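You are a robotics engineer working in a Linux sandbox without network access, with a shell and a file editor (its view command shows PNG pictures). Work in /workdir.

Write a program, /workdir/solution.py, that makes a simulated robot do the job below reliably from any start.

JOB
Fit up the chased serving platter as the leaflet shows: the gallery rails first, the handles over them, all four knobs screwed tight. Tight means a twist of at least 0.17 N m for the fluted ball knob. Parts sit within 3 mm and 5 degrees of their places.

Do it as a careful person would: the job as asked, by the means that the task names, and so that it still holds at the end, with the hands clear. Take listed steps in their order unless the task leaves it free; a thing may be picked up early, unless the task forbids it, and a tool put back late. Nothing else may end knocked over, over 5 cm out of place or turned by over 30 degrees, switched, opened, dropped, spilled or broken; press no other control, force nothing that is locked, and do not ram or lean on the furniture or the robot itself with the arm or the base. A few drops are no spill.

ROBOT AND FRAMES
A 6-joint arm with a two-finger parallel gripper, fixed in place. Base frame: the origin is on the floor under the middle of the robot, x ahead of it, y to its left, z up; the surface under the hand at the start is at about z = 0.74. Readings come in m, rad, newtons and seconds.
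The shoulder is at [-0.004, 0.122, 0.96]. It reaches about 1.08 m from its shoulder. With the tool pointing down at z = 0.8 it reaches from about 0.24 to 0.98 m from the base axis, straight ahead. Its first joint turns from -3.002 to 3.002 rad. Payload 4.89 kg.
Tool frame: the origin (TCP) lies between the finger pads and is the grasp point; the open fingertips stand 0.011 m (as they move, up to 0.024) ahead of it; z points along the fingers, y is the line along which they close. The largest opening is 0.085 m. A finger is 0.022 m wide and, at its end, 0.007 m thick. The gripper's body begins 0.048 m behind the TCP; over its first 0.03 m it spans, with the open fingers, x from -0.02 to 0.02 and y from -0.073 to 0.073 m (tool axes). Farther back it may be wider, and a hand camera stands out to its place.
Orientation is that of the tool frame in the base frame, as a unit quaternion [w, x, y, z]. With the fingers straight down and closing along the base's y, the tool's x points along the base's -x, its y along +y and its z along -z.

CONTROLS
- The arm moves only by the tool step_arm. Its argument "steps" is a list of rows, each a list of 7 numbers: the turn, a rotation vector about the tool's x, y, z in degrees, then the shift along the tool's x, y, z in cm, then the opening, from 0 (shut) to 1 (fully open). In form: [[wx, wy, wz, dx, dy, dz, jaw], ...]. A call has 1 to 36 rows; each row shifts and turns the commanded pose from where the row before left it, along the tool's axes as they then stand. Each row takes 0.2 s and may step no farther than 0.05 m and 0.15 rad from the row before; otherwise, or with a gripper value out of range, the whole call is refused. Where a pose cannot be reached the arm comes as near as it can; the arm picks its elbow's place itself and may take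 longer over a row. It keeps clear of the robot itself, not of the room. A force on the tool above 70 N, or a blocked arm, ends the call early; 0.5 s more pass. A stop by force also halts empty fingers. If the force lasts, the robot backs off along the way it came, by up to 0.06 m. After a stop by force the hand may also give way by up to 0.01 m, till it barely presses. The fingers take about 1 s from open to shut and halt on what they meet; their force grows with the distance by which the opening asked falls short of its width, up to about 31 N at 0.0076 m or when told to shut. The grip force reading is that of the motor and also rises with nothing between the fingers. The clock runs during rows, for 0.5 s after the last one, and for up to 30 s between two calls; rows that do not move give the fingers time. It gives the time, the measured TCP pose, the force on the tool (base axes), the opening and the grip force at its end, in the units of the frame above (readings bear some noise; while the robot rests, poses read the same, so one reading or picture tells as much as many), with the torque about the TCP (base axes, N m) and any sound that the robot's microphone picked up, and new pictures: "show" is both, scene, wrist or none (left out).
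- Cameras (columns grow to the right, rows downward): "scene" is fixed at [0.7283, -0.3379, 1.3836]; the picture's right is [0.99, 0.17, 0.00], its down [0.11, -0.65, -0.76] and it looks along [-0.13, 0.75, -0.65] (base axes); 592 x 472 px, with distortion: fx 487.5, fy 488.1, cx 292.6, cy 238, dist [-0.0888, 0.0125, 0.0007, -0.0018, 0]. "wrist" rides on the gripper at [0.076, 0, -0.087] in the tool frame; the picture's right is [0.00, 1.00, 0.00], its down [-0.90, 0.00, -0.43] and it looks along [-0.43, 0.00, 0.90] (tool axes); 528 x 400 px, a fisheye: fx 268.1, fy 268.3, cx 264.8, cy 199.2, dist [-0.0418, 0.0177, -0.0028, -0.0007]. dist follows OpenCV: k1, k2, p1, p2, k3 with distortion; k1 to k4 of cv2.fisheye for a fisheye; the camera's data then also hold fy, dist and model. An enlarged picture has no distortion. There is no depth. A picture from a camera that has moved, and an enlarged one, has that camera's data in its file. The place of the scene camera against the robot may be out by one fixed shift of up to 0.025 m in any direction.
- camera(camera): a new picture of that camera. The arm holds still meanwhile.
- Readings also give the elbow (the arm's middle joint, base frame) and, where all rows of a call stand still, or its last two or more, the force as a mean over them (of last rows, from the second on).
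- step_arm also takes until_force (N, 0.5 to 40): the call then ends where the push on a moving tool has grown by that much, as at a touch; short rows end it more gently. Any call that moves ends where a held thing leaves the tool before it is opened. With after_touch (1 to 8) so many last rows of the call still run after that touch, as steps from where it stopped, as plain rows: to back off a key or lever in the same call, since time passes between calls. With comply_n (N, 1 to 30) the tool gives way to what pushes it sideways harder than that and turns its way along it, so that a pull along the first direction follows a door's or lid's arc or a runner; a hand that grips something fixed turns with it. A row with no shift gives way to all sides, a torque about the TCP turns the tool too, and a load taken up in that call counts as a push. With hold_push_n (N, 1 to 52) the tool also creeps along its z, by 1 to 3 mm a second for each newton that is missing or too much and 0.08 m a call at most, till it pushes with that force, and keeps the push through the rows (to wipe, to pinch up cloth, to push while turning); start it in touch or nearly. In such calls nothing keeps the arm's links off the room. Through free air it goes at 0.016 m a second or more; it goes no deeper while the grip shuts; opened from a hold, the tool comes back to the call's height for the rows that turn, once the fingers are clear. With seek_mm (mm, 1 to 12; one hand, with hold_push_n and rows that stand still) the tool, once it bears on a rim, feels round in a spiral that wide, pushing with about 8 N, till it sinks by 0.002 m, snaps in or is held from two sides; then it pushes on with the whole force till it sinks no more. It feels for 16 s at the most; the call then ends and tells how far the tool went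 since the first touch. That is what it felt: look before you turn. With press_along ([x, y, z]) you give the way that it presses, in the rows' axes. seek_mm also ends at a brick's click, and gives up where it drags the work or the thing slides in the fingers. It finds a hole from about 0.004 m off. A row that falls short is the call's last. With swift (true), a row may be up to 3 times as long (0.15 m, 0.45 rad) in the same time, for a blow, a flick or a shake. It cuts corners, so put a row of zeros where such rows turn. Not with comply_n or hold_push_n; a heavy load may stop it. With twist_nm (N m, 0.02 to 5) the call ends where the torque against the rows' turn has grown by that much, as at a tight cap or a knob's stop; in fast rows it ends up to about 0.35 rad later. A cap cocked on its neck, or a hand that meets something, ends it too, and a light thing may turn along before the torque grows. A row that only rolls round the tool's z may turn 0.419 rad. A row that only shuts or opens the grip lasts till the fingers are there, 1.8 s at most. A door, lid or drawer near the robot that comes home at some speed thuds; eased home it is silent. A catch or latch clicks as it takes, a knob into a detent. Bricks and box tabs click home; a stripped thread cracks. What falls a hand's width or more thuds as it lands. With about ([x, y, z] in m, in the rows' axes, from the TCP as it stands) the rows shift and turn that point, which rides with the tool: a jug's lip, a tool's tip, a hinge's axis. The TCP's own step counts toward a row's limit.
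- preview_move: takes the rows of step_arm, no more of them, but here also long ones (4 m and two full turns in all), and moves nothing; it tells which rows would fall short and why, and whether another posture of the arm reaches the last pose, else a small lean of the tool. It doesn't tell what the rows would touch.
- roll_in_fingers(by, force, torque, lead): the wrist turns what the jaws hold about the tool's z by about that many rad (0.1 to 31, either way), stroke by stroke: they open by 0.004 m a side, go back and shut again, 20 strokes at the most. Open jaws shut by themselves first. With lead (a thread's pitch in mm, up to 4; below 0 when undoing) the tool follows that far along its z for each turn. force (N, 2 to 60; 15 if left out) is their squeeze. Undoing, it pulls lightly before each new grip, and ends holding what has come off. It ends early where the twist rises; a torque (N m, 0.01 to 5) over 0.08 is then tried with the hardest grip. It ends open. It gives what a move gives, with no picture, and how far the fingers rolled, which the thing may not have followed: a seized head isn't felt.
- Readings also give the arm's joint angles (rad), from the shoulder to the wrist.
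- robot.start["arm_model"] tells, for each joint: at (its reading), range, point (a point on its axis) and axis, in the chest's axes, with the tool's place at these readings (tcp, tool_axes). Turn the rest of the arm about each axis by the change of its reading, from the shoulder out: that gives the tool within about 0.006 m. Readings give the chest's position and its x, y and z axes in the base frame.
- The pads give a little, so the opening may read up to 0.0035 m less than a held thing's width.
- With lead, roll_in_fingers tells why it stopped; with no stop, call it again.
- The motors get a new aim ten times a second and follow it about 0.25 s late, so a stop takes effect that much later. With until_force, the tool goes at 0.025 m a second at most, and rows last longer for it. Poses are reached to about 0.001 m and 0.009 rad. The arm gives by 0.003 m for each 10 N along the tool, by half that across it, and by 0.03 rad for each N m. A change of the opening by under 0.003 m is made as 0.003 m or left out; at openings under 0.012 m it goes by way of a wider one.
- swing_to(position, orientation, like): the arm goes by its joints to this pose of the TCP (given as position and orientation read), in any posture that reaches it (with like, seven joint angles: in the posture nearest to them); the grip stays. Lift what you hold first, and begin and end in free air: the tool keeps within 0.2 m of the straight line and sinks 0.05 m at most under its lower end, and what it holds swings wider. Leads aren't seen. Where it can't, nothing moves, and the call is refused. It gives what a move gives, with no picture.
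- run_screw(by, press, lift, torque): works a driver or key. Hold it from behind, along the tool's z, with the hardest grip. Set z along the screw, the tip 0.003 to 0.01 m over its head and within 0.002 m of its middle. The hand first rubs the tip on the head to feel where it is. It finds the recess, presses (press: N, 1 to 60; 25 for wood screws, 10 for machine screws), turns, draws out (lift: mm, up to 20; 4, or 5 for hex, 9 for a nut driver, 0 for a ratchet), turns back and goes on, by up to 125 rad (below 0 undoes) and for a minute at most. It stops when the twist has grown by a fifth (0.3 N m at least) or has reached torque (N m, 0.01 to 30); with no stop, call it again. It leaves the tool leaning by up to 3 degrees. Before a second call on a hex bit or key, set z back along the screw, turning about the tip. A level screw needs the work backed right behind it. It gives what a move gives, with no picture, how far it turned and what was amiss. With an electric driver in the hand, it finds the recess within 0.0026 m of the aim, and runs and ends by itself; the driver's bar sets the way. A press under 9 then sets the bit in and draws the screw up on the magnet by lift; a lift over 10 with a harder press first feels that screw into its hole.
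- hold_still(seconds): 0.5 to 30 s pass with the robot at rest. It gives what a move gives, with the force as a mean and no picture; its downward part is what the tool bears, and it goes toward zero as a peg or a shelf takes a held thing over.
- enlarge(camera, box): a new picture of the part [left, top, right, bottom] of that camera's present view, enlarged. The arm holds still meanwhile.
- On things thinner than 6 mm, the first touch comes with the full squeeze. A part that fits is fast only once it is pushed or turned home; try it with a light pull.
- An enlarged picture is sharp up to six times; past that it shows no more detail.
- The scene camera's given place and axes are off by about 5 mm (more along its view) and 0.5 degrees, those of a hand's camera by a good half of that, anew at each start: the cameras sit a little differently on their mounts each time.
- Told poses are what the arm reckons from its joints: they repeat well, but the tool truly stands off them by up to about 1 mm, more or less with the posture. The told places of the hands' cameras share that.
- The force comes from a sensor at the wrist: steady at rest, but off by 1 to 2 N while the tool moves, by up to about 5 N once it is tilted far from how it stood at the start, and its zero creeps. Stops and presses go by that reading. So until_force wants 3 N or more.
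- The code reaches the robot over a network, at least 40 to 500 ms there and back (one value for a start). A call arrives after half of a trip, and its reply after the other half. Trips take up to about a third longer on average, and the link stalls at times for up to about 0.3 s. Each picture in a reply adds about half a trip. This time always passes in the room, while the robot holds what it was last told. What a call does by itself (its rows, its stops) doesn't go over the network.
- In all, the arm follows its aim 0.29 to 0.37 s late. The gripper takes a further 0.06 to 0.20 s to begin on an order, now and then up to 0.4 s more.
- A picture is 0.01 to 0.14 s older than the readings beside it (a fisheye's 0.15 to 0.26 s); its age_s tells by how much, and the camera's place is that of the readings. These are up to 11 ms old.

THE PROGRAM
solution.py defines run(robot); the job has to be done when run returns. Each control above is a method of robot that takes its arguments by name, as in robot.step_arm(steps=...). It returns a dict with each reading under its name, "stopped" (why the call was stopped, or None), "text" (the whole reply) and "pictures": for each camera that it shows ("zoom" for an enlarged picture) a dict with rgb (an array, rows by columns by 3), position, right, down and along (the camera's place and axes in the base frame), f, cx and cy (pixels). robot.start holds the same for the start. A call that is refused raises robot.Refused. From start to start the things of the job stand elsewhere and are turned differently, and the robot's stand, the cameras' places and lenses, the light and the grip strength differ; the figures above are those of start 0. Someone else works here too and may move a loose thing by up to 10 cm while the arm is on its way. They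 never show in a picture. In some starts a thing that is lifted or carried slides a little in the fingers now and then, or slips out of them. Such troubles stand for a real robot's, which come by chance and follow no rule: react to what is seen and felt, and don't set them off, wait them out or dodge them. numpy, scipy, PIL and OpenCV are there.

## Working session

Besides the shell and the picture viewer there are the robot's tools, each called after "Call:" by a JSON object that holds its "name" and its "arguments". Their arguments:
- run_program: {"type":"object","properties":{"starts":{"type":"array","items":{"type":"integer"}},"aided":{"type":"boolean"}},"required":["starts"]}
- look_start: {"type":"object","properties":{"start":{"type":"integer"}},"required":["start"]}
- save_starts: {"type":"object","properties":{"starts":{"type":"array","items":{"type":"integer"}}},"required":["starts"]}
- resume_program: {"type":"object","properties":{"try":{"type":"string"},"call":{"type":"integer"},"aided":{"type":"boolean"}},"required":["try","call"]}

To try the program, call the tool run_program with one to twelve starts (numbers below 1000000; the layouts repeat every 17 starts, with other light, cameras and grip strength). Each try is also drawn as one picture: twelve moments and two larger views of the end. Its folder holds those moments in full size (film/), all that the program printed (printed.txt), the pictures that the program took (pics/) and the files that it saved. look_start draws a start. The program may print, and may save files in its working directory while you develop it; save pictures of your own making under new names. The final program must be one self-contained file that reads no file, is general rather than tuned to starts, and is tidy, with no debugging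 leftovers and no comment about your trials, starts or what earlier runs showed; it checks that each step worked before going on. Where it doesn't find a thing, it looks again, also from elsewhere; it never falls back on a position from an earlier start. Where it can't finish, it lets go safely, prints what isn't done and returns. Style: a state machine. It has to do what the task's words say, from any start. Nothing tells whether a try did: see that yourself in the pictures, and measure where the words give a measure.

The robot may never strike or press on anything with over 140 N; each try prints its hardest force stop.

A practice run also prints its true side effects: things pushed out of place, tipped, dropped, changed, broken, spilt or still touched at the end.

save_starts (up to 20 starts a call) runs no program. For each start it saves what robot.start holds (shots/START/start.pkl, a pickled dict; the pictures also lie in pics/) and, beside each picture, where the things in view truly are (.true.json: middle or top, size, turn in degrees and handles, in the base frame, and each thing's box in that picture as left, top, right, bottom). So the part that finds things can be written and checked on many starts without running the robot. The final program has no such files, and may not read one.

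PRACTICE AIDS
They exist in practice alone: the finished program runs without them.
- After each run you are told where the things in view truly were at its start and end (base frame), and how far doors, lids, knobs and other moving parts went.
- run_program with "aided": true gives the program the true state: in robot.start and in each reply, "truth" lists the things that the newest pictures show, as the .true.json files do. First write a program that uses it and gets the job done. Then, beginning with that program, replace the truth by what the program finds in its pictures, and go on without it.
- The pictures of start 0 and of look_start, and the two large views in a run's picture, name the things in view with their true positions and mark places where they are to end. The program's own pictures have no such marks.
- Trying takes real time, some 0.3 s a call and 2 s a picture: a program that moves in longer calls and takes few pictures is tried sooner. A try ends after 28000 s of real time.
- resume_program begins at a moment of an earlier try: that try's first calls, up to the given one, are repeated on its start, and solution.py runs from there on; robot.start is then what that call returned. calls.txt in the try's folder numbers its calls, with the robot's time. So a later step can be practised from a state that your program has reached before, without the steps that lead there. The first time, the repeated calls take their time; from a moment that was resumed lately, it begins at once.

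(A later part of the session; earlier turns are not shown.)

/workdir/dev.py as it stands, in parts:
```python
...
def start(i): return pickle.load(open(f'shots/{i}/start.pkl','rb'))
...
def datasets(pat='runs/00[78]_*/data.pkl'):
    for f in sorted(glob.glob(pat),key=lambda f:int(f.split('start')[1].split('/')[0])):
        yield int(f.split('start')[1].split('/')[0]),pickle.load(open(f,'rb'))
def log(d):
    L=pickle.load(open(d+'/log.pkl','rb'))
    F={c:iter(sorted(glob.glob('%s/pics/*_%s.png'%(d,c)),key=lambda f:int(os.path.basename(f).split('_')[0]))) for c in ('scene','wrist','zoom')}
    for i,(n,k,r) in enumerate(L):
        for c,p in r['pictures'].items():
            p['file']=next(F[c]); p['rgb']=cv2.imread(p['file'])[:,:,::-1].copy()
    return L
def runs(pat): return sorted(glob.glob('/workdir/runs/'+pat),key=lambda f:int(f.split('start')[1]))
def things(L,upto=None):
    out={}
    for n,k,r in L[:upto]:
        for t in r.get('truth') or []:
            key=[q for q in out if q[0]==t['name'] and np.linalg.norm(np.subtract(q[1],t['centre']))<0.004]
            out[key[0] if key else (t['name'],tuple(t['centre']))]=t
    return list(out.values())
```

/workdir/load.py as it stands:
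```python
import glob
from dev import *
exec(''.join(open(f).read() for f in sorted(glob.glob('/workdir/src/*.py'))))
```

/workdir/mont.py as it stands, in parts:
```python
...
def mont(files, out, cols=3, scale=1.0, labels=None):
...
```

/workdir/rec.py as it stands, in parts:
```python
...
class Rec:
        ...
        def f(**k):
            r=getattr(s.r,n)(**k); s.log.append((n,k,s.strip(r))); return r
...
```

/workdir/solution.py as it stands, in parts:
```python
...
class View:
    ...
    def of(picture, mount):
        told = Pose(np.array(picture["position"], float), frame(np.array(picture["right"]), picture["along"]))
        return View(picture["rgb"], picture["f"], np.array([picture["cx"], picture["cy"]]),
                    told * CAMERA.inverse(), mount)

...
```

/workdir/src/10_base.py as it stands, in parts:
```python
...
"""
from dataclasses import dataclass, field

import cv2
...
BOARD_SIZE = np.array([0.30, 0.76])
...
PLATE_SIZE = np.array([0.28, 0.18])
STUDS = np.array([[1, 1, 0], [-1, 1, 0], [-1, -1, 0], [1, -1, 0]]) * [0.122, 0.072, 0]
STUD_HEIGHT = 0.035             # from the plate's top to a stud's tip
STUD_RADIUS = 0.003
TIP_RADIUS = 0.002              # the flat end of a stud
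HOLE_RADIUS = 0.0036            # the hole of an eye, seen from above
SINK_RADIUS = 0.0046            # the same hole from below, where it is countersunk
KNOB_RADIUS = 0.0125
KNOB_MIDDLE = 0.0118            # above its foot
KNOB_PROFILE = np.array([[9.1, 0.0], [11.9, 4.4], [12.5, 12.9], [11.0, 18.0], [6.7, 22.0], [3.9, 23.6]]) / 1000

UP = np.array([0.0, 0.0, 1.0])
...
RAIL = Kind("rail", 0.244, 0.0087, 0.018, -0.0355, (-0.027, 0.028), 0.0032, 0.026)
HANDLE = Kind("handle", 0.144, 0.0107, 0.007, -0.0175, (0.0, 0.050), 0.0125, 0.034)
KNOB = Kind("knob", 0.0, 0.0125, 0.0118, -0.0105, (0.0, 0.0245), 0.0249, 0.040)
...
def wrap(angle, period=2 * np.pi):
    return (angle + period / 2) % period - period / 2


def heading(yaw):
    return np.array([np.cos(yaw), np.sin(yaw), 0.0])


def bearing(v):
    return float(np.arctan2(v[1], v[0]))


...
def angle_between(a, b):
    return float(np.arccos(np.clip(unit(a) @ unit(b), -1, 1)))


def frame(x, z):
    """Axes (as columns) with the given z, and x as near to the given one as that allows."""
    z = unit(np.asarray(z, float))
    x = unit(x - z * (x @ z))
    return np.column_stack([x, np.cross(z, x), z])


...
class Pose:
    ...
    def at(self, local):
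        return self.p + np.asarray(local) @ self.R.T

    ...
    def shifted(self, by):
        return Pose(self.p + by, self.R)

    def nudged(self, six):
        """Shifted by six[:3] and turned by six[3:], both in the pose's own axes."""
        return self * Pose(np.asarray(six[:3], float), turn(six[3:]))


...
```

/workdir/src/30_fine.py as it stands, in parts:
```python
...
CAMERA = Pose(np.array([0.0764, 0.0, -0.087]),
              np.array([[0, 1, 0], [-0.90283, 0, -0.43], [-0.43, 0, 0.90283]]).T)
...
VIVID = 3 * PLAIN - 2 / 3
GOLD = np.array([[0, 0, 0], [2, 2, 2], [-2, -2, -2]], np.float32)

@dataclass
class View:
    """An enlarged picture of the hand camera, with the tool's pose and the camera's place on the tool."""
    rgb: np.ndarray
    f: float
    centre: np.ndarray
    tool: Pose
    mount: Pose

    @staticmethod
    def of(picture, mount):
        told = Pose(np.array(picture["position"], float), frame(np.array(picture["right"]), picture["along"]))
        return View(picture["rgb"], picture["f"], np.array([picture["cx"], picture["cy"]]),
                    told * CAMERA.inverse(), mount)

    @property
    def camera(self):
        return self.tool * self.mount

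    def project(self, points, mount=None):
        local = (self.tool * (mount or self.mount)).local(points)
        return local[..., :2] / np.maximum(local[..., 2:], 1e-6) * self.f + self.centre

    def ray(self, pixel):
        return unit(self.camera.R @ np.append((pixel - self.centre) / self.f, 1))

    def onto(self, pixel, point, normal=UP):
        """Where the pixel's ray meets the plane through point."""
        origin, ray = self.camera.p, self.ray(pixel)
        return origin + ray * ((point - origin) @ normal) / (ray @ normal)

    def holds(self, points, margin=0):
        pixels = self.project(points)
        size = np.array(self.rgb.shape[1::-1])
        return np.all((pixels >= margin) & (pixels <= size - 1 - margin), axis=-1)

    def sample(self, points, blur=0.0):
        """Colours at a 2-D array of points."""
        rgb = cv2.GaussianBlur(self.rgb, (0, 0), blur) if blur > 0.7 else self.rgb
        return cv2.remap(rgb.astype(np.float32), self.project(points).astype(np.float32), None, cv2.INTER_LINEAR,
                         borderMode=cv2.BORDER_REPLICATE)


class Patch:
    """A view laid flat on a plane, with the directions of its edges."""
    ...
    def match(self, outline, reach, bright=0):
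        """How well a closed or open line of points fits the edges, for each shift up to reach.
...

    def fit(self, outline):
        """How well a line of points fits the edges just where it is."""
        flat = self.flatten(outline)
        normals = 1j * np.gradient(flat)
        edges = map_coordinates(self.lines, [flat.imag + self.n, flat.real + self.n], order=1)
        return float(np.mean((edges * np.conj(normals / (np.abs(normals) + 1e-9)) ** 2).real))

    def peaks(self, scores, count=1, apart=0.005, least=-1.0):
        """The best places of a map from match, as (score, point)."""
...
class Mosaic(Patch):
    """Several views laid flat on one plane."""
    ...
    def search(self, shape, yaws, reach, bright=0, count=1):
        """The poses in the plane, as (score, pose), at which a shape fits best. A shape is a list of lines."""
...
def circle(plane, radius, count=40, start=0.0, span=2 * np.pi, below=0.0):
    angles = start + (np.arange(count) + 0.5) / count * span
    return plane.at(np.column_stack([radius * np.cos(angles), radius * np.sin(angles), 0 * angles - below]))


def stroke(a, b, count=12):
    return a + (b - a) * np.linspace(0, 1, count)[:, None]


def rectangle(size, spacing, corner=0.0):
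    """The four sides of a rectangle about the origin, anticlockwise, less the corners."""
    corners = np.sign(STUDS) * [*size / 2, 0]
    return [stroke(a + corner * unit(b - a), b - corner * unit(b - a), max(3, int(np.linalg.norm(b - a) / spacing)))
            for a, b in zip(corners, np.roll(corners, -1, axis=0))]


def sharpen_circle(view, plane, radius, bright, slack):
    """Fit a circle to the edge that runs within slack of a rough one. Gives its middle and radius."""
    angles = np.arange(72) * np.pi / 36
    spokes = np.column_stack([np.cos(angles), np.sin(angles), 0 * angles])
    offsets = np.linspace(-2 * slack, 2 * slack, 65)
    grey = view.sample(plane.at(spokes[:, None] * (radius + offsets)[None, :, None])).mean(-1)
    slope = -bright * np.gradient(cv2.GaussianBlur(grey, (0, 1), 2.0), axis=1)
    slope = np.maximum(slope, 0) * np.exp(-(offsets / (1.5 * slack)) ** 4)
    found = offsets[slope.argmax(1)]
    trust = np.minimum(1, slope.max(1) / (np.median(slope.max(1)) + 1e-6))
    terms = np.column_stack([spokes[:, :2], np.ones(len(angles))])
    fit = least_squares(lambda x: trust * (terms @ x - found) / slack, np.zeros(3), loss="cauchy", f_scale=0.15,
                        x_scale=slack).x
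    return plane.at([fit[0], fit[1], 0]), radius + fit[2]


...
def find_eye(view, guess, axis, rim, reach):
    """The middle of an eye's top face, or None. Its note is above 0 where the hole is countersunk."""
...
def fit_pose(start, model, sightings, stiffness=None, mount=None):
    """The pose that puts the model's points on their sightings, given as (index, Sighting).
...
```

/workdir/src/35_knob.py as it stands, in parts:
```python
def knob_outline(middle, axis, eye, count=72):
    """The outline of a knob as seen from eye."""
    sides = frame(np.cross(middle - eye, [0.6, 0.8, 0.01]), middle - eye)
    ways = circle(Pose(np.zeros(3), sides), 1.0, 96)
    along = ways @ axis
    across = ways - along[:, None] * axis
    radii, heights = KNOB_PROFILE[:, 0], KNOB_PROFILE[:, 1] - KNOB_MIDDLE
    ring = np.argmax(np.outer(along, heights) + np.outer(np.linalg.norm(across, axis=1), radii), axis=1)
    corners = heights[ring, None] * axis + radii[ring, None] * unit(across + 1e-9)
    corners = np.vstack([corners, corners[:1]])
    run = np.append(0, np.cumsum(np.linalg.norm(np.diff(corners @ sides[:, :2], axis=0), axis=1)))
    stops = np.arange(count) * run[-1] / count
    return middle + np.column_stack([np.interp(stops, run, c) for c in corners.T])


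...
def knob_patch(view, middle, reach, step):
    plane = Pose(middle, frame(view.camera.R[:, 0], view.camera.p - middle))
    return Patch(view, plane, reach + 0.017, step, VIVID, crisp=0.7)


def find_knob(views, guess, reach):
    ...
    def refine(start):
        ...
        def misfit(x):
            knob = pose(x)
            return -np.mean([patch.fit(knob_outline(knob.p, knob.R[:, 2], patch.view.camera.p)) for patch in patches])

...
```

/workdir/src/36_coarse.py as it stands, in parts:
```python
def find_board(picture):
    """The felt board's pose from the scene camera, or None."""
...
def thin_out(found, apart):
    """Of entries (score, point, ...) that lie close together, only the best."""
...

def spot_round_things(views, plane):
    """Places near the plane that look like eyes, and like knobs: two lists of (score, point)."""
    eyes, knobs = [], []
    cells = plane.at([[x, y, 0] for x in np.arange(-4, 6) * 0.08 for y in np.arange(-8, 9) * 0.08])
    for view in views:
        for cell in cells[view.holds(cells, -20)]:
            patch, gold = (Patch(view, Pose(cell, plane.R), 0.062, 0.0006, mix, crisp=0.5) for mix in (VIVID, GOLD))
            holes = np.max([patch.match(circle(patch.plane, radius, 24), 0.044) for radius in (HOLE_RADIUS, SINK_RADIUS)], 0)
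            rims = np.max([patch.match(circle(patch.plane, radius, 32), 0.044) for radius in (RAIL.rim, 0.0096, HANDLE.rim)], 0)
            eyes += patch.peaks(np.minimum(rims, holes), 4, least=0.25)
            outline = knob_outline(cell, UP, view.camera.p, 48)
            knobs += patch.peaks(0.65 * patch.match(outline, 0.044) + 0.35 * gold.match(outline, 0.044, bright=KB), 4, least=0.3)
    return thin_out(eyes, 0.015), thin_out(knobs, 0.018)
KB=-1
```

```bash
cd /workdir && sed -i 's/bright=KB/bright=-1/; /^KB=-1/d' src/36_coarse.py && cat > t6.py <<'EOF'
from load import *
import time
cal=pickle.load(open('tmp/cal.pkl','rb'))
t0=time.time()
for s,D in datasets():
    m=Pose(*cal[s][:2]); o=''
    for K in (RAIL,HANDLE):
        for k,x in enumerate([x for x in D['truth'] if K.name in x['name']]):
            c=np.array(x['centre']); y=np.radians(x['yaw'])+(np.pi/2 if K is HANDLE else 0); b=bearing(c); y=b+wrap(y-b,np.pi)
            g=Pose(c-UP*(0.009 if K is RAIL else 0.025),frame(heading(y),UP))
            model=np.array([[-K.span/2,0,K.top],[K.span/2,0,K.top]])
            S=[]
            for t,z in D['log']:
                if t[0]==K.name and t[1]==k:
                    i=(t[3]+1)//2; f=find_eye(View.of(z,m),g.at(model[i])+[0.004,-0.003,0.003],UP,K.rim,0.012)
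                    if f: S.append((i,f))
            p,_,miss=fit_pose(g,model,S,[.05,.05,.02,.001,.2,.5])
            o+=' | %d %.2f n%.2f..%.2f m%.2f %s'%(len(S),min([f.score for _,f in S]+[9]),min([f.note for _,f in S]+[9]),max([f.note for _,f in S]+[-9]),miss*1e3,((p.p-g.p)*1e3).round(1))
    print(s,o)
print(time.time()-t0)
EOF
python3 t6.py
```

```text
17  | 4 0.96 n-0.49..0.32 m0.42 [ 0.4  0.1 -0.2] | 4 0.89 n-0.28..-0.15 m0.49 [ 0.7 -0.3  0.1] | 4 0.98 n-0.29..-0.07 m0.34 [ 0.2  0.4 -0. ] | 4 0.98 n-0.27..-0.07 m0.39 [ 0.5 -0.1 -0.9]
18  | 4 0.96 n-0.19..-0.07 m0.38 [1.2 0.4 0.9] | 4 0.97 n-0.21..-0.13 m0.17 [1.4 0.8 1. ] | 4 0.97 n-0.28..-0.13 m0.19 [1.7 1.2 0.6] | 4 0.98 n-0.31..-0.09 m0.30 [1.6 0.6 1.1]
19  | 4 0.96 n-0.32..0.27 m0.08 [0.4 0.4 0.4] | 4 0.90 n-0.19..-0.11 m0.12 [-0.3  0.8  0.6] | 4 0.97 n-0.51..-0.09 m0.17 [0.1 0.1 0.2] | 2 0.98 n-0.35..-0.33 m0.03 [-1.3  1.3  5.7]
20  | 4 0.94 n-0.48..-0.04 m0.13 [-0.7 -0.4  0.7] | 4 0.93 n-0.16..0.32 m0.40 [-1.  -0.1  0.6] | 4 0.96 n-0.35..-0.18 m0.10 [-0.2  0.2  0.5] | 4 0.95 n-0.55..-0.03 m0.14 [-0.9 -0.4 -0.1]
21  | 4 0.95 n-0.48..0.26 m0.18 [ 0.3 -1.5  0.3] | 4 0.87 n-0.31..-0.18 m0.04 [-0.4 -1.1 -0.1] | 4 0.95 n-0.54..-0.11 m0.10 [-0.1 -1.   0.4] | 4 0.95 n-0.49..-0.11 m0.12 [-0.6 -1.5  0.2]
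22  | 4 0.96 n-0.18..-0.12 m0.40 [-0.1 -1.4  1.1] | 4 0.95 n-0.43..0.10 m0.34 [ 0.4 -1.7  0.9] | 4 0.97 n-0.36..-0.12 m0.06 [ 0.5 -0.9  0.3] | 4 0.98 n-0.46..-0.06 m0.22 [ 0.3 -0.2  0.6]
23  | 4 0.93 n-0.49..-0.25 m0.21 [ 0.7 -0.9  1.3] | 4 0.91 n-0.20..0.03 m0.25 [ 0.1 -1.1  0.3] | 4 0.94 n-0.49..-0.21 m0.29 [ 0.3 -1.2  0.9] | 4 0.98 n-0.34..-0.13 m0.28 [ 0.5 -0.5  0.4]
24  | 4 0.91 n-0.19..-0.07 m0.20 [-0.7 -0.3  0.5] | 4 0.94 n-0.17..0.15 m0.17 [-0.8 -0.9  0.8] | 4 0.96 n-0.29..-0.07 m0.11 [-0.8  0.2  1. ] | 4 0.99 n-0.33..-0.07 m0.08 [-1.4 -0.   0.5]
25  | 4 0.96 n-0.22..-0.09 m0.10 [-0.9 -0.9 -0. ] | 4 0.95 n-0.27..-0.10 m0.30 [-1.  -1.1 -0.2] | 4 0.97 n-0.49..-0.15 m0.14 [-0.7 -0.5 -0.6] | 4 0.95 n-0.51..-0.15 m0.26 [-0.2 -0.2 -0.8]
27  | 4 0.85 n-0.44..0.36 m0.55 [ 0.3  0.3 -1.1] | 4 0.96 n-0.37..0.19 m0.14 [ 1.5 -0.8  0.2] | 4 0.97 n-0.37..-0.04 m0.15 [ 0.6 -0.5  0.5] | 4 0.97 n-0.50..0.03 m0.21 [ 1.1 -0.4 -0.4]
28  | 4 0.87 n-0.25..0.00 m0.46 [-0.7  0.8  1.3] | 4 0.90 n-0.19..0.18 m0.52 [-0.9  0.8  1.4] | 4 0.95 n-0.40..-0.12 m0.42 [-0.   0.9  1.2] | 4 0.96 n-0.38..-0.08 m0.40 [-0.4  1.   1.3]
29  | 4 0.95 n-0.20..-0.11 m0.12 [ 0.7  0.  -0.2] | 4 0.92 n-0.42..-0.12 m0.24 [1.2 0.1 0.3] | 4 0.95 n-0.32..-0.14 m0.11 [1.1 0.1 0.3] | 4 0.95 n-0.54..-0.28 m0.17 [ 0.1 -0.1 -0.3]
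30  | 4 0.91 n-0.21..-0.14 m0.16 [-0.2  0.2  0. ] | 4 0.94 n-0.31..-0.03 m0.23 [-0.8 -0.2 -0.2] | 4 0.95 n-0.29..-0.14 m0.08 [-0.7  0.8  0.3] | 4 0.95 n-0.37..-0.13 m0.07 [-0.4  0.1  0.1]
31  | 4 0.97 n-0.17..0.06 m0.28 [-0.8  0.8 -0.2] | 4 0.89 n-0.20..0.05 m0.17 [0.4 0.5 0. ] | 4 0.95 n-0.45..-0.11 m0.39 [-0.7  1.3 -0. ] | 4 0.97 n-0.14..-0.10 m0.28 [-0.7  1.1 -0. ]
5.5737080574035645
```

```bash
cd /workdir && cat > t7.py <<'EOF'
from load import *
cal=pickle.load(open('tmp/cal.pkl','rb'))
ims=[];lab=[]
for s,D in datasets():
    if s not in (27,17,20,23,29,31): continue
    m=Pose(*cal[s][:2]); K=RAIL
    for k,x in enumerate([x for x in D['truth'] if K.name in x['name']]):
        if (s,k) not in ((27,0),(17,0),(20,1),(23,1),(29,1),(31,1)): continue
        c=np.array(x['centre']); y=np.radians(x['yaw']); b=bearing(c); y=b+wrap(y-b,np.pi)
        g=Pose(c-UP*0.009,frame(heading(y),UP)); model=np.array([[-K.span/2,0,K.top],[K.span/2,0,K.top]])
        for t,z in D['log']:
            if t[0]==K.name and t[1]==k:
                i=(t[3]+1)//2; v=View.of(z,m); f=find_eye(v,g.at(model[i]),UP,K.rim,0.012)
                p=Patch(v,Pose(v.onto(f.pixel,g.at(model[i])),g.R),0.011,0.0001)
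                im=p.rgb.astype(np.uint8)[:,:,::-1].copy()
                for r in (36,46,87):
                    for a in range(0,360,45): cv2.circle(im,(int(110+r*np.cos(np.radians(a))),int(110+r*np.sin(np.radians(a)))),1,(255,255,0),-1)
                ims.append(im); lab.append('%d %.2f'%(s,f.note))
mont(ims,'tmp/a.png',8,1,lab)
EOF
python3 t7.py
```

```text
(no output)
```

View /workdir/tmp/a.png

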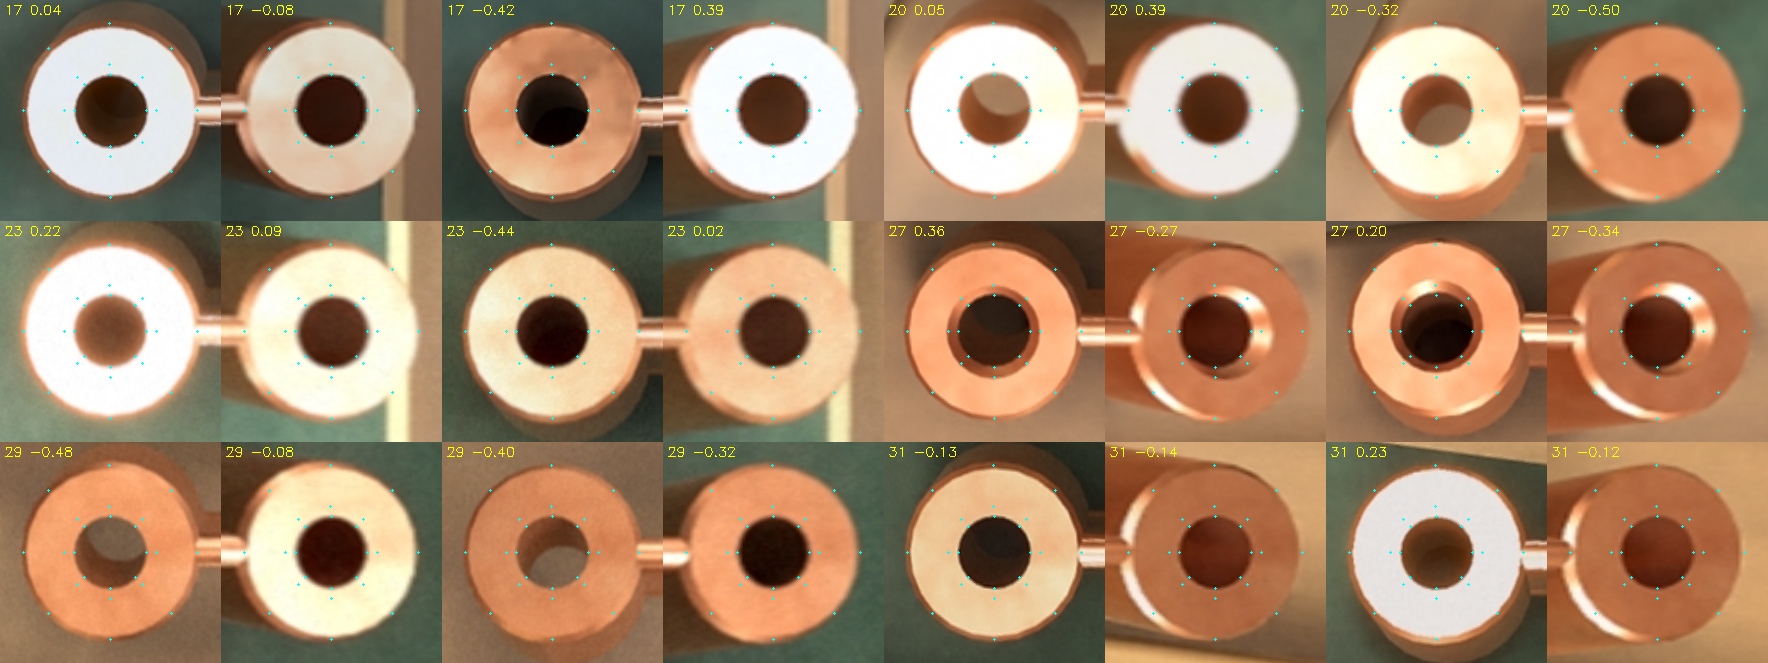

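```bash
cd /workdir && python3 - <<'EOF'
s=open('src/30_fine.py').read()
i=s.index("def sharpen_circle(")
s=s[:i]+'''def polar(view, plane, radii):
    """Logarithmic colours along spokes from the plane's origin, and the spokes."""
    spokes = circle(Pose(np.zeros(3), np.eye(3)), 1.0, 72)
    return np.log(view.sample(plane.at(spokes[:, None] * np.asarray(radii)[None, :, None])) + 40), spokes


def sharpen_circle(view, plane, radius, slack, bright=0):
    """Fit a circle to the edge that runs within slack of a rough one. Gives its middle and radius."""
    offsets = np.linspace(-2 * slack, 2 * slack, 65)
    colours, spokes = polar(view, plane, radius + offsets)
    slope = np.gradient(cv2.GaussianBlur(np.exp(colours), (0, 1), 2.0), axis=1)
    slope = np.maximum(-bright * slope.mean(-1), 0) if bright else np.linalg.norm(slope, axis=-1)
    slope *= np.exp(-(offsets / (1.5 * slack)) ** 4)
    found = offsets[slope.argmax(1)]
    trust = np.minimum(1, slope.max(1) / (np.median(slope.max(1)) + 1e-6))
    terms = np.column_stack([spokes[:, :2], np.ones(len(spokes))])
    fit = least_squares(lambda x: trust * (terms @ x - found) / slack, np.zeros(3), loss="cauchy", f_scale=0.15,
                        x_scale=slack).x
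    return plane.at([fit[0], fit[1], 0]), radius + fit[2]


@dataclass
class Sighting:
    """A feature as seen in one view. Its point lies on the right ray; how far along is only rough."""
    view: View
    point: np.ndarray
    score: float
    sunk: float = 0.0           # how plainly an eye shows a countersink

    def miss(self, point, mount=None):
        """How far the sighting's ray passes from a point, across the picture."""
        pixels = self.view.project(point, mount) - self.view.project(self.point)
        return pixels * np.linalg.norm(point - self.view.camera.p) / self.view.f


def find_stud(view, guess, axis, reach):
    """The middle of a stud's flat tip, or None."""
    plane = Pose(guess, frame(view.camera.p - guess + 1e-4 * view.camera.R[:, 0], axis))
    patch = Patch(view, plane, reach + 0.008, 0.00016)
    scores = 0.55 * patch.match(circle(plane, TIP_RADIUS), reach, bright=1)
    scores += 0.25 * patch.match(circle(plane, STUD_RADIUS, 24, np.pi / 2, np.pi, 0.0012), reach)
    for side in (-STUD_RADIUS, STUD_RADIUS):
        scores += 0.1 * patch.match(stroke(plane.at([0, side, -0.0015]), plane.at([0, side, -0.008]), 6), reach)
    score, point = patch.peaks(scores)[0]
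    if score < 0.5 or not view.holds(point, 8):
        return None
    return Sighting(view, sharpen_circle(view, Pose(point, plane.R), TIP_RADIUS, 0.0004, bright=1)[0], score)


def find_eye(view, guess, axis, rim, reach):
    """The middle of an eye's top face, or None."""
    plane = Pose(guess, frame(view.camera.R[:, 0], axis))
    patch = Patch(view, plane, reach + rim + 0.002, 0.00025, crisp=0.2)
    found = []
    for scale in (0.88, 0.94, 1.0, 1.06, 1.12):
        outer = patch.match(circle(plane, rim * scale, 56), reach)
        holes = [patch.match(circle(plane, radius * scale), reach) for radius in (HOLE_RADIUS, SINK_RADIUS)]
        found.append((*patch.peaks((outer + np.maximum(*holes)) / 2)[0], scale))
    score, point, scale = max(found, key=lambda entry: entry[0])
    if score < 0.6 or not view.holds(point, 8):
        return None
    point, radius = sharpen_circle(view, Pose(point, plane.R), HOLE_RADIUS * scale, 0.0005)
    rings, _ = polar(view, Pose(point, plane.R), radius + np.array([0.0006, 0.0018]) * scale)
    sunk = float(np.abs(rings[:, 0] - rings[:, 1]).mean())
    return Sighting(view, view.camera.p + (point - view.camera.p) * HOLE_RADIUS / radius, score, sunk)


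def find_rim(view, guess, axis, rim, reach):
    """The middle of the top face of an eye that sits on a stud, or None."""
    plane = Pose(guess, frame(view.camera.p - guess + 1e-4 * view.camera.R[:, 0], axis))
    patch = Patch(view, plane, reach + rim + 0.002, 0.00025, VIVID, crisp=0.3)
    scores = 0.65 * patch.match(circle(plane, rim, 56), reach)
    scores += 0.35 * patch.match(circle(plane, HOLE_RADIUS, 20, -np.pi / 2, np.pi), reach)
    score, point = patch.peaks(scores)[0]
    return Sighting(view, point, score) if score > 0.4 else None


def fit_pose(start, model, sightings, spread, mount=None):
    """The pose that puts the model's points on their sightings, given as (index, Sighting).

    spread tells how far each of the six ways of start may be off. With mount, the camera's place on the
    tool is fitted too. Sightings that disagree are left out. Gives the pose, the mount and those kept.
    """
    spread = np.append(spread, [0.003] * 3 + [0.006] * 3 if mount else [])

    def unpack(x):
        return start.nudged((x * spread)[:6]), mount and mount.nudged((x * spread)[6:])

    def misses(x):
        pose, fitted = unpack(x)
        return np.array([sighting.miss(pose.at(model[k]), fitted) for k, sighting in sightings])

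    sightings = list(sightings)
    while sightings:
        x = least_squares(lambda x: np.append(misses(x) / 0.0003, x), np.zeros(len(spread)), loss="soft_l1").x
        sizes = np.linalg.norm(misses(x), axis=1)
        if sizes.max() < 0.0012:
            return *unpack(x), sightings
        del sightings[sizes.argmax()]
    return start, mount, []
'''
open('src/30_fine.py','w').write(s)

s=open('src/10_base.py').read()
s=s.replace("from dataclasses import dataclass, field\n","from collections import Counter\nfrom dataclasses import dataclass\nfrom enum import Enum, auto\n")
s=s.replace("KNOB_RADIUS = 0.0125\nKNOB_MIDDLE = 0.0118            # above its foot\n","")
s=s.replace("STUD_HEIGHT = 0.035             # from the plate's top to a stud's tip","STUD_HEIGHT = 0.0355            # from the plate's top to a stud's tip\nPLATTER_HEIGHT = 0.0495         # from its feet to a stud's tip")
s+='''

@dataclass
class Part:
    kind: Kind
    pose: Pose

    @property
    def features(self):
        """The middles of its eyes' top faces, or a knob's middle."""
        ends = (-0.5, 0.5) if self.kind.span else (0.0,)
        return self.pose.at([[end * self.kind.span, 0, self.kind.top] for end in ends])

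    @property
    def tilt(self):
        return angle_between(self.pose.R[:, 2], UP)

    def points(self):
        """Points spread over it, to keep clear of."""
        kind = self.kind
        low, high = (0.004, 0.02) if kind is KNOB else (0.0, kind.top)
        points = [circle(Pose(np.array([end * kind.span / 2, 0, z]), np.eye(3)), kind.rim, 12)
                  for end in (-1, 1) for z in (low, high)]
        points += [stroke(np.array([-kind.span / 2, 0, z]), np.array([kind.span / 2, 0, z]), 30) for z in (low, high)]
        if kind is HANDLE:
            points.append(ARCH)
        return self.pose.at(np.vstack(points))


ARCH = np.array([[0.036 * np.cos(a), 0, 0.027 + 0.023 * np.sin(a)] for a in np.linspace(-0.9, np.pi + 0.9, 20)])
'''
open('src/10_base.py','w').write(s)
s=open('src/35_knob.py').read().replace("KNOB_MIDDLE","KNOB.top")
s+='''

def spot_knob(view, guess, axis, reach):
    """The middle of a knob whose axis is known, from one view, or None."""
    patch = knob_patch(view, guess, reach, 0.0002)
    score, point = patch.peaks(patch.match(knob_outline(guess, axis, view.camera.p), reach))[0]
    return Sighting(view, point, score) if score > 0.25 else None
'''
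open('src/35_knob.py','w').write(s)
EOF
cat >> src/36_coarse.py <<'EOF'


def pair_eyes(eyes, mosaic, kind):
    """Rough poses, as (score, middle, part), of parts that join two of the eyes by a straight bar."""
    found = []
    for k, (first_score, a) in enumerate(eyes):
        for second_score, b in eyes[:k]:
            if abs(np.linalg.norm(b - a) - kind.span) < 0.013:
                pose = Pose((a + b) / 2 - kind.top * UP, frame(b - a, UP))
                lines = [stroke(*mosaic.plane.p * UP + ([a, b] + side * pose.R[:, 1]) * [1, 1, 0], 24)[2:-2]
                         for side in np.linspace(-0.009, 0.009, 13)]
                bar = np.mean(np.max([mosaic.support(line) for line in lines], axis=0))
                found.append((min(first_score, second_score, bar), pose.p, Part(kind, pose)))
    return [entry for entry in found if entry[0] > 0.42]


def spot_parts(views, board):
    """Rough poses of all parts that the views seem to show, the likeliest first."""
    plane = board.shifted(0.01 * UP)
    eyes, knobs = spot_round_things(views, plane)
    knobs = [(score, point, Part(KNOB, Pose(point - KNOB.top * UP, np.eye(3)))) for score, point in knobs if score > 0.45]
    eyes = [(score, point) for score, point in eyes
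            if score > 0.42 and all(other < 0.62 or np.linalg.norm(point - at) > 0.012 for other, at, _ in knobs)]
    mosaic = Mosaic(views, plane, 0.6, 0.0015, VIVID)
    bars = pair_eyes(eyes, mosaic, RAIL) + pair_eyes(eyes, mosaic, HANDLE)
    knobs = [entry for entry in knobs
             if entry[0] > 0.62 or all(np.linalg.norm(entry[1] - point) > 0.012 for _, point in eyes)]
    return sorted(bars + knobs, key=lambda entry: -entry[0])


def spot_platter(views, board):
    """The rough pose of the platter (the middle of its studs' tips), or None."""
    mosaic = Mosaic(views, board.shifted((PLATTER_HEIGHT - STUD_HEIGHT - 0.003) * UP), 0.6, 0.003, GOLD)
    score, pose = mosaic.search(rectangle(PLATE_SIZE, 0.012, 0.015), np.radians(np.arange(0, 180, 2)), 0.4, bright=1)[0]
    return pose.shifted(STUD_HEIGHT * UP) if score > 0.45 else None


def refine_board(views, board):
    mosaic = Mosaic(views, board, 0.5, 0.002, VIVID)
    score, pose = mosaic.search(rectangle(BOARD_SIZE - 0.002, 0.02), np.radians(np.arange(-4, 4.1, 0.4)), 0.05)[0]
    return pose if score > 0.35 else board
EOF
python3 - <<'EOF'
s=open('/workdir/src/30_fine.py').read()
s=s.replace('''    def fit(self, outline):
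        """How well a line of points fits the edges just where it is."""
''','''    def support(self, outline):
        """How well each point of a line fits the edges just where it is."""
''')
s=s.replace("return float(np.mean((edges * np.conj(normals / (np.abs(normals) + 1e-9)) ** 2).real))","return (edges * np.conj(normals / (np.abs(normals) + 1e-9)) ** 2).real")
open('/workdir/src/30_fine.py','w').write(s)
s=open('/workdir/src/35_knob.py').read()
s=s.replace("patch.fit(","patch.support(")
open('/workdir/src/35_knob.py','w').write(s)
EOF
cat > t8.py <<'EOF'
from load import *
import time
for d in runs('009_*'):
    L=log(d); B=find_board(L[0][2]['pictures']['scene']); T=things(L)
    V=[View.of(r['pictures']['zoom'],CAMERA) for n,k,r in L if n=='enlarge']
    t0=time.time(); B=refine_board(V,B); Bt=[t for t in T if 'board' in t['name']][0]
    o=str(((B.p-Bt['centre'])[:2]*1e3).round())
    for sc,_,p in spot_parts(V,B):
        e=min(np.linalg.norm((p.pose.p-t['centre'])[:2]) for t in T if p.kind.name in t['name'])
        o+=' %s%.2f%s'%(p.kind.name[0],sc,'' if e<0.012 else '!')
    print(d[-2:],o,'%.1f'%(time.time()-t0))
EOF
python3 t8.py
python3 - <<'EOF'
s=open('/workdir/t6.py').read()
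s=s.replace("p,_,miss=fit_pose(g,model,S,[.05,.05,.02,.001,.2,.5])","p,_,kept=fit_pose(g,model,S,[.05,.05,.02,.001,.2,.5]); miss=max(np.linalg.norm(f.miss(p.at(model[i]))) for i,f in S); dz=[(f.point-p.at(model[i]))[2]*1e3 for i,f in S]")
s=s.replace("f.note","f.sunk").replace("((p.p-g.p)*1e3).round(1))","'%.0f,%.0f'%(min(dz),max(dz)))")
open('/workdir/t6.py','w').write(s)
EOF
python3 t6.py
```

```text
34 [-0. -1.] k0.83 k0.79 k0.79 r0.71 k0.68 h0.67 h0.66 r0.65 6.8
35 [ 0. -0.] k0.82 k0.79 k0.79 k0.72 r0.72 r0.69 h0.66 h0.65 6.2
36 [ 0. -0.] k0.79 k0.79 k0.75 k0.75 r0.72 h0.67 h0.66 r0.62 6.8
37 [-5.  1.] k0.81 k0.80 k0.80 h0.74 r0.73 r0.73 h0.71 k0.68 6.3
38 [ 1. -2.] k0.82 k0.81 k0.81 k0.77 h0.71 h0.68 r0.68 r0.62! r0.62 6.5
42 [4. 1.] k0.82 k0.81 k0.79 k0.78 r0.73 h0.73 r0.69 h0.62 6.3
44 [-2. -0.] k0.83 k0.81 k0.81 r0.76 k0.74 h0.71 h0.71 r0.68 6.3
45 [-3. -3.] k0.82 k0.82 k0.79 k0.76 h0.73 r0.72 r0.72 r0.70! h0.70 7.0
46 [-1. -1.] k0.84 k0.81 k0.79 k0.77 h0.71 r0.70 r0.68 h0.61 6.3
47 [-2.  2.] k0.83 k0.81 k0.72 k0.72 h0.65 r0.65 r0.65 h0.61 6.5
48 [ 0. -1.] k0.82 k0.82 k0.81 k0.76 h0.69 h0.66 r0.65 r0.65 6.6
49 [-5. -4.] k0.83 k0.81 k0.81 r0.72 h0.71 h0.68 k0.68 r0.66 h0.44! 6.5
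17  | 4 0.89 n0.00..0.04 m0.39 -1,1 | 4 0.82 n0.01..0.02 m0.49 -0,1 | 4 0.87 n0.00..0.02 m0.34 -1,1 | 4 0.88 n0.00..0.02 m0.39 -1,2
18  | 4 0.86 n0.01..0.02 m0.38 -1,0 | 4 0.90 n0.00..0.02 m0.18 -2,0 | 4 0.87 n0.01..0.02 m0.19 -0,1 | 4 0.89 n0.00..0.02 m0.30 -2,1
19  | 4 0.88 n0.01..0.03 m0.10 0,2 | 4 0.81 n0.02..0.02 m0.13 1,2 | 4 0.88 n0.00..0.02 m0.17 1,3 | 2 0.87 n0.01..0.02 m0.03 1,1
20  | 4 0.86 n0.01..0.04 m0.14 -6,-2 | 4 0.85 n0.00..0.02 m0.31 -5,-2 | 4 0.84 n0.01..0.03 m0.10 -4,-2 | 4 0.86 n0.00..0.02 m0.13 -2,0
21  | 4 0.87 n0.01..0.02 m0.16 -2,1 | 4 0.79 n0.01..0.02 m0.02 -0,2 | 4 0.87 n0.01..0.02 m0.09 -0,1 | 4 0.85 n0.00..0.02 m0.12 1,3
22  | 4 0.86 n0.02..0.02 m0.41 -0,1 | 4 0.87 n0.00..0.02 m0.35 -1,1 | 4 0.86 n0.00..0.02 m0.07 0,2 | 4 0.89 n0.00..0.02 m0.22 -1,2
23  | 4 0.80 n0.02..0.03 m0.20 -5,-3 | 4 0.82 n0.00..0.02 m0.25 -6,-2 | 4 0.86 n0.01..0.03 m0.28 -3,-2 | 4 0.87 n0.01..0.01 m0.28 -3,-1
24  | 4 0.83 n0.01..0.02 m0.20 -0,1 | 4 0.86 n0.00..0.02 m0.12 -1,1 | 4 0.86 n0.00..0.02 m0.12 -0,1 | 4 0.88 n0.00..0.01 m0.07 1,2
25  | 4 0.88 n0.01..0.02 m0.10 1,2 | 4 0.88 n0.01..0.02 m0.30 1,2 | 4 0.88 n0.01..0.03 m0.14 1,2 | 4 0.88 n0.01..0.02 m0.26 2,2
27  | 4 0.78 n0.12..0.54 m0.31 1,2 | 4 0.88 n0.00..0.02 m0.10 -2,1 | 4 0.87 n0.00..0.02 m0.14 -0,0 | 4 0.89 n0.00..0.02 m0.21 -0,2
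28  | 4 0.77 n0.00..0.02 m0.64 0,1 | 4 0.80 n0.00..0.02 m0.47 -0,1 | 4 0.85 n0.01..0.03 m0.43 1,2 | 4 0.87 n0.00..0.02 m0.40 0,1
29  | 4 0.87 n0.02..0.03 m0.13 -5,-3 | 4 0.82 n0.02..0.02 m0.24 -5,-0 | 4 0.86 n0.01..0.02 m0.11 -3,-2 | 4 0.86 n0.02..0.02 m0.17 -3,-1
30  | 4 0.81 n0.01..0.02 m0.16 0,2 | 4 0.82 n0.00..0.02 m0.23 1,2 | 4 0.85 n0.01..0.02 m0.08 1,2 | 4 0.85 n0.01..0.03 m0.07 1,2
31  | 4 0.90 n0.00..0.03 m0.31 -1,1 | 4 0.82 n0.00..0.02 m0.20 1,2 | 4 0.86 n0.01..0.02 m0.39 1,2 | 4 0.87 n0.00..0.01 m0.28 0,1
4.862112998962402
```

```bash
cd /workdir && python3 - <<'EOF'
s=open('src/36_coarse.py').read()
i=s.index("def spot_round_things"); j=s.index("def pair_eyes")
s=s[:i]+'''def spot_round_things(views, plane):
    """For each kind, the places near the plane, as (score, point), that look like its eyes or like a knob."""
    found = {RAIL: [], HANDLE: [], KNOB: []}
    cells = plane.at([[x, y, 0] for x in np.arange(-4, 7) * 0.08 for y in np.arange(-9, 10) * 0.08])
    for view in views:
        for cell in cells[view.holds(cells, -20)]:
            patch, gold = (Patch(view, Pose(cell, plane.R), 0.062, 0.0006, mix, crisp=0.5) for mix in (VIVID, GOLD))
            holes = np.maximum(*(patch.match(circle(patch.plane, r, 24), 0.044) for r in (HOLE_RADIUS, SINK_RADIUS)))
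            for kind in (RAIL, HANDLE):
                rims = patch.match(circle(patch.plane, kind.rim, 32), 0.044)
                found[kind] += patch.peaks(np.minimum(maximum_filter(rims, 2), holes), 4, least=0.42)
            outline = knob_outline(cell, UP, view.camera.p, 48)
            scores = 0.65 * patch.match(outline, 0.044) + 0.35 * gold.match(outline, 0.044, bright=-1)
            found[KNOB] += patch.peaks(scores, 4, least=0.42)
    return {kind: thin_out(places, 0.016) for kind, places in found.items()}


'''+s[j:]
i=s.index("def spot_parts"); j=s.index("def spot_platter")
s=s[:i]+'''def spot_parts(views, plane):
    """Rough poses of all parts that the views seem to show near the plane, as (score, middle, part)."""
    places = spot_round_things(views, plane)
    mosaic = Mosaic(views, plane, 0.6, 0.0015, VIVID)
    bars = pair_eyes(places[RAIL], mosaic, RAIL) + pair_eyes(places[HANDLE], mosaic, HANDLE)
    eyes = [eye for _, _, part in bars for eye in part.features]
    return bars + [(score, point, Part(KNOB, Pose(point - KNOB.top * UP, np.eye(3)))) for score, point in places[KNOB]
                   if score > 0.62 or all(np.linalg.norm(point - eye) > 0.014 for eye in eyes)]


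'''+s[j:]
open('src/36_coarse.py','w').write(s)
EOF
sed -i 's/in spot_parts(V,B):/in spot_parts(V,B.shifted(0.01*UP)):/' t8.py; python3 t8.py
```

```text
34 [-0. -1.] r0.66 r0.62 h0.67 h0.68 k0.83 k0.79 k0.79 k0.68 7.4
35 [ 0. -0.] r0.64 r0.60 h0.66 h0.66 k0.82 k0.79 k0.79 k0.72 6.6
36 [ 0. -0.] r0.66 r0.53 h0.67 h0.66 k0.79 k0.79 k0.75 k0.75 7.7
37 [-5.  1.] r0.73 r0.68 h0.74 h0.73 k0.81 k0.80 k0.80 k0.68 7.0
38 [ 1. -2.] r0.67 r0.62! r0.62 h0.71 h0.68 k0.82 k0.81 k0.81 k0.77 7.2
42 [4. 1.] r0.69 r0.67 h0.63 h0.73 h0.46! k0.82 k0.81 k0.79 k0.78 6.5
44 [-2. -0.] r0.76 r0.68 h0.73 h0.71 k0.83 k0.81 k0.81 k0.74 k0.43! 6.5
45 [-3. -3.] r0.62 r0.61 h0.73 h0.70 k0.82 k0.82 k0.79 k0.76 7.5
46 [-1. -1.] r0.66 r0.66 h0.71 h0.62 k0.84 k0.81 k0.79 k0.77 6.8
47 [-2.  2.] r0.65 r0.65 h0.61 h0.65 k0.83 k0.81 k0.72 k0.72 7.4
48 [ 0. -1.] r0.65 r0.65 h0.69 h0.67 k0.82 k0.82 k0.81 k0.76 7.6
49 [-5. -4.] r0.65 r0.63 h0.71 h0.68 k0.83 k0.81 k0.81 k0.68 7.1
```

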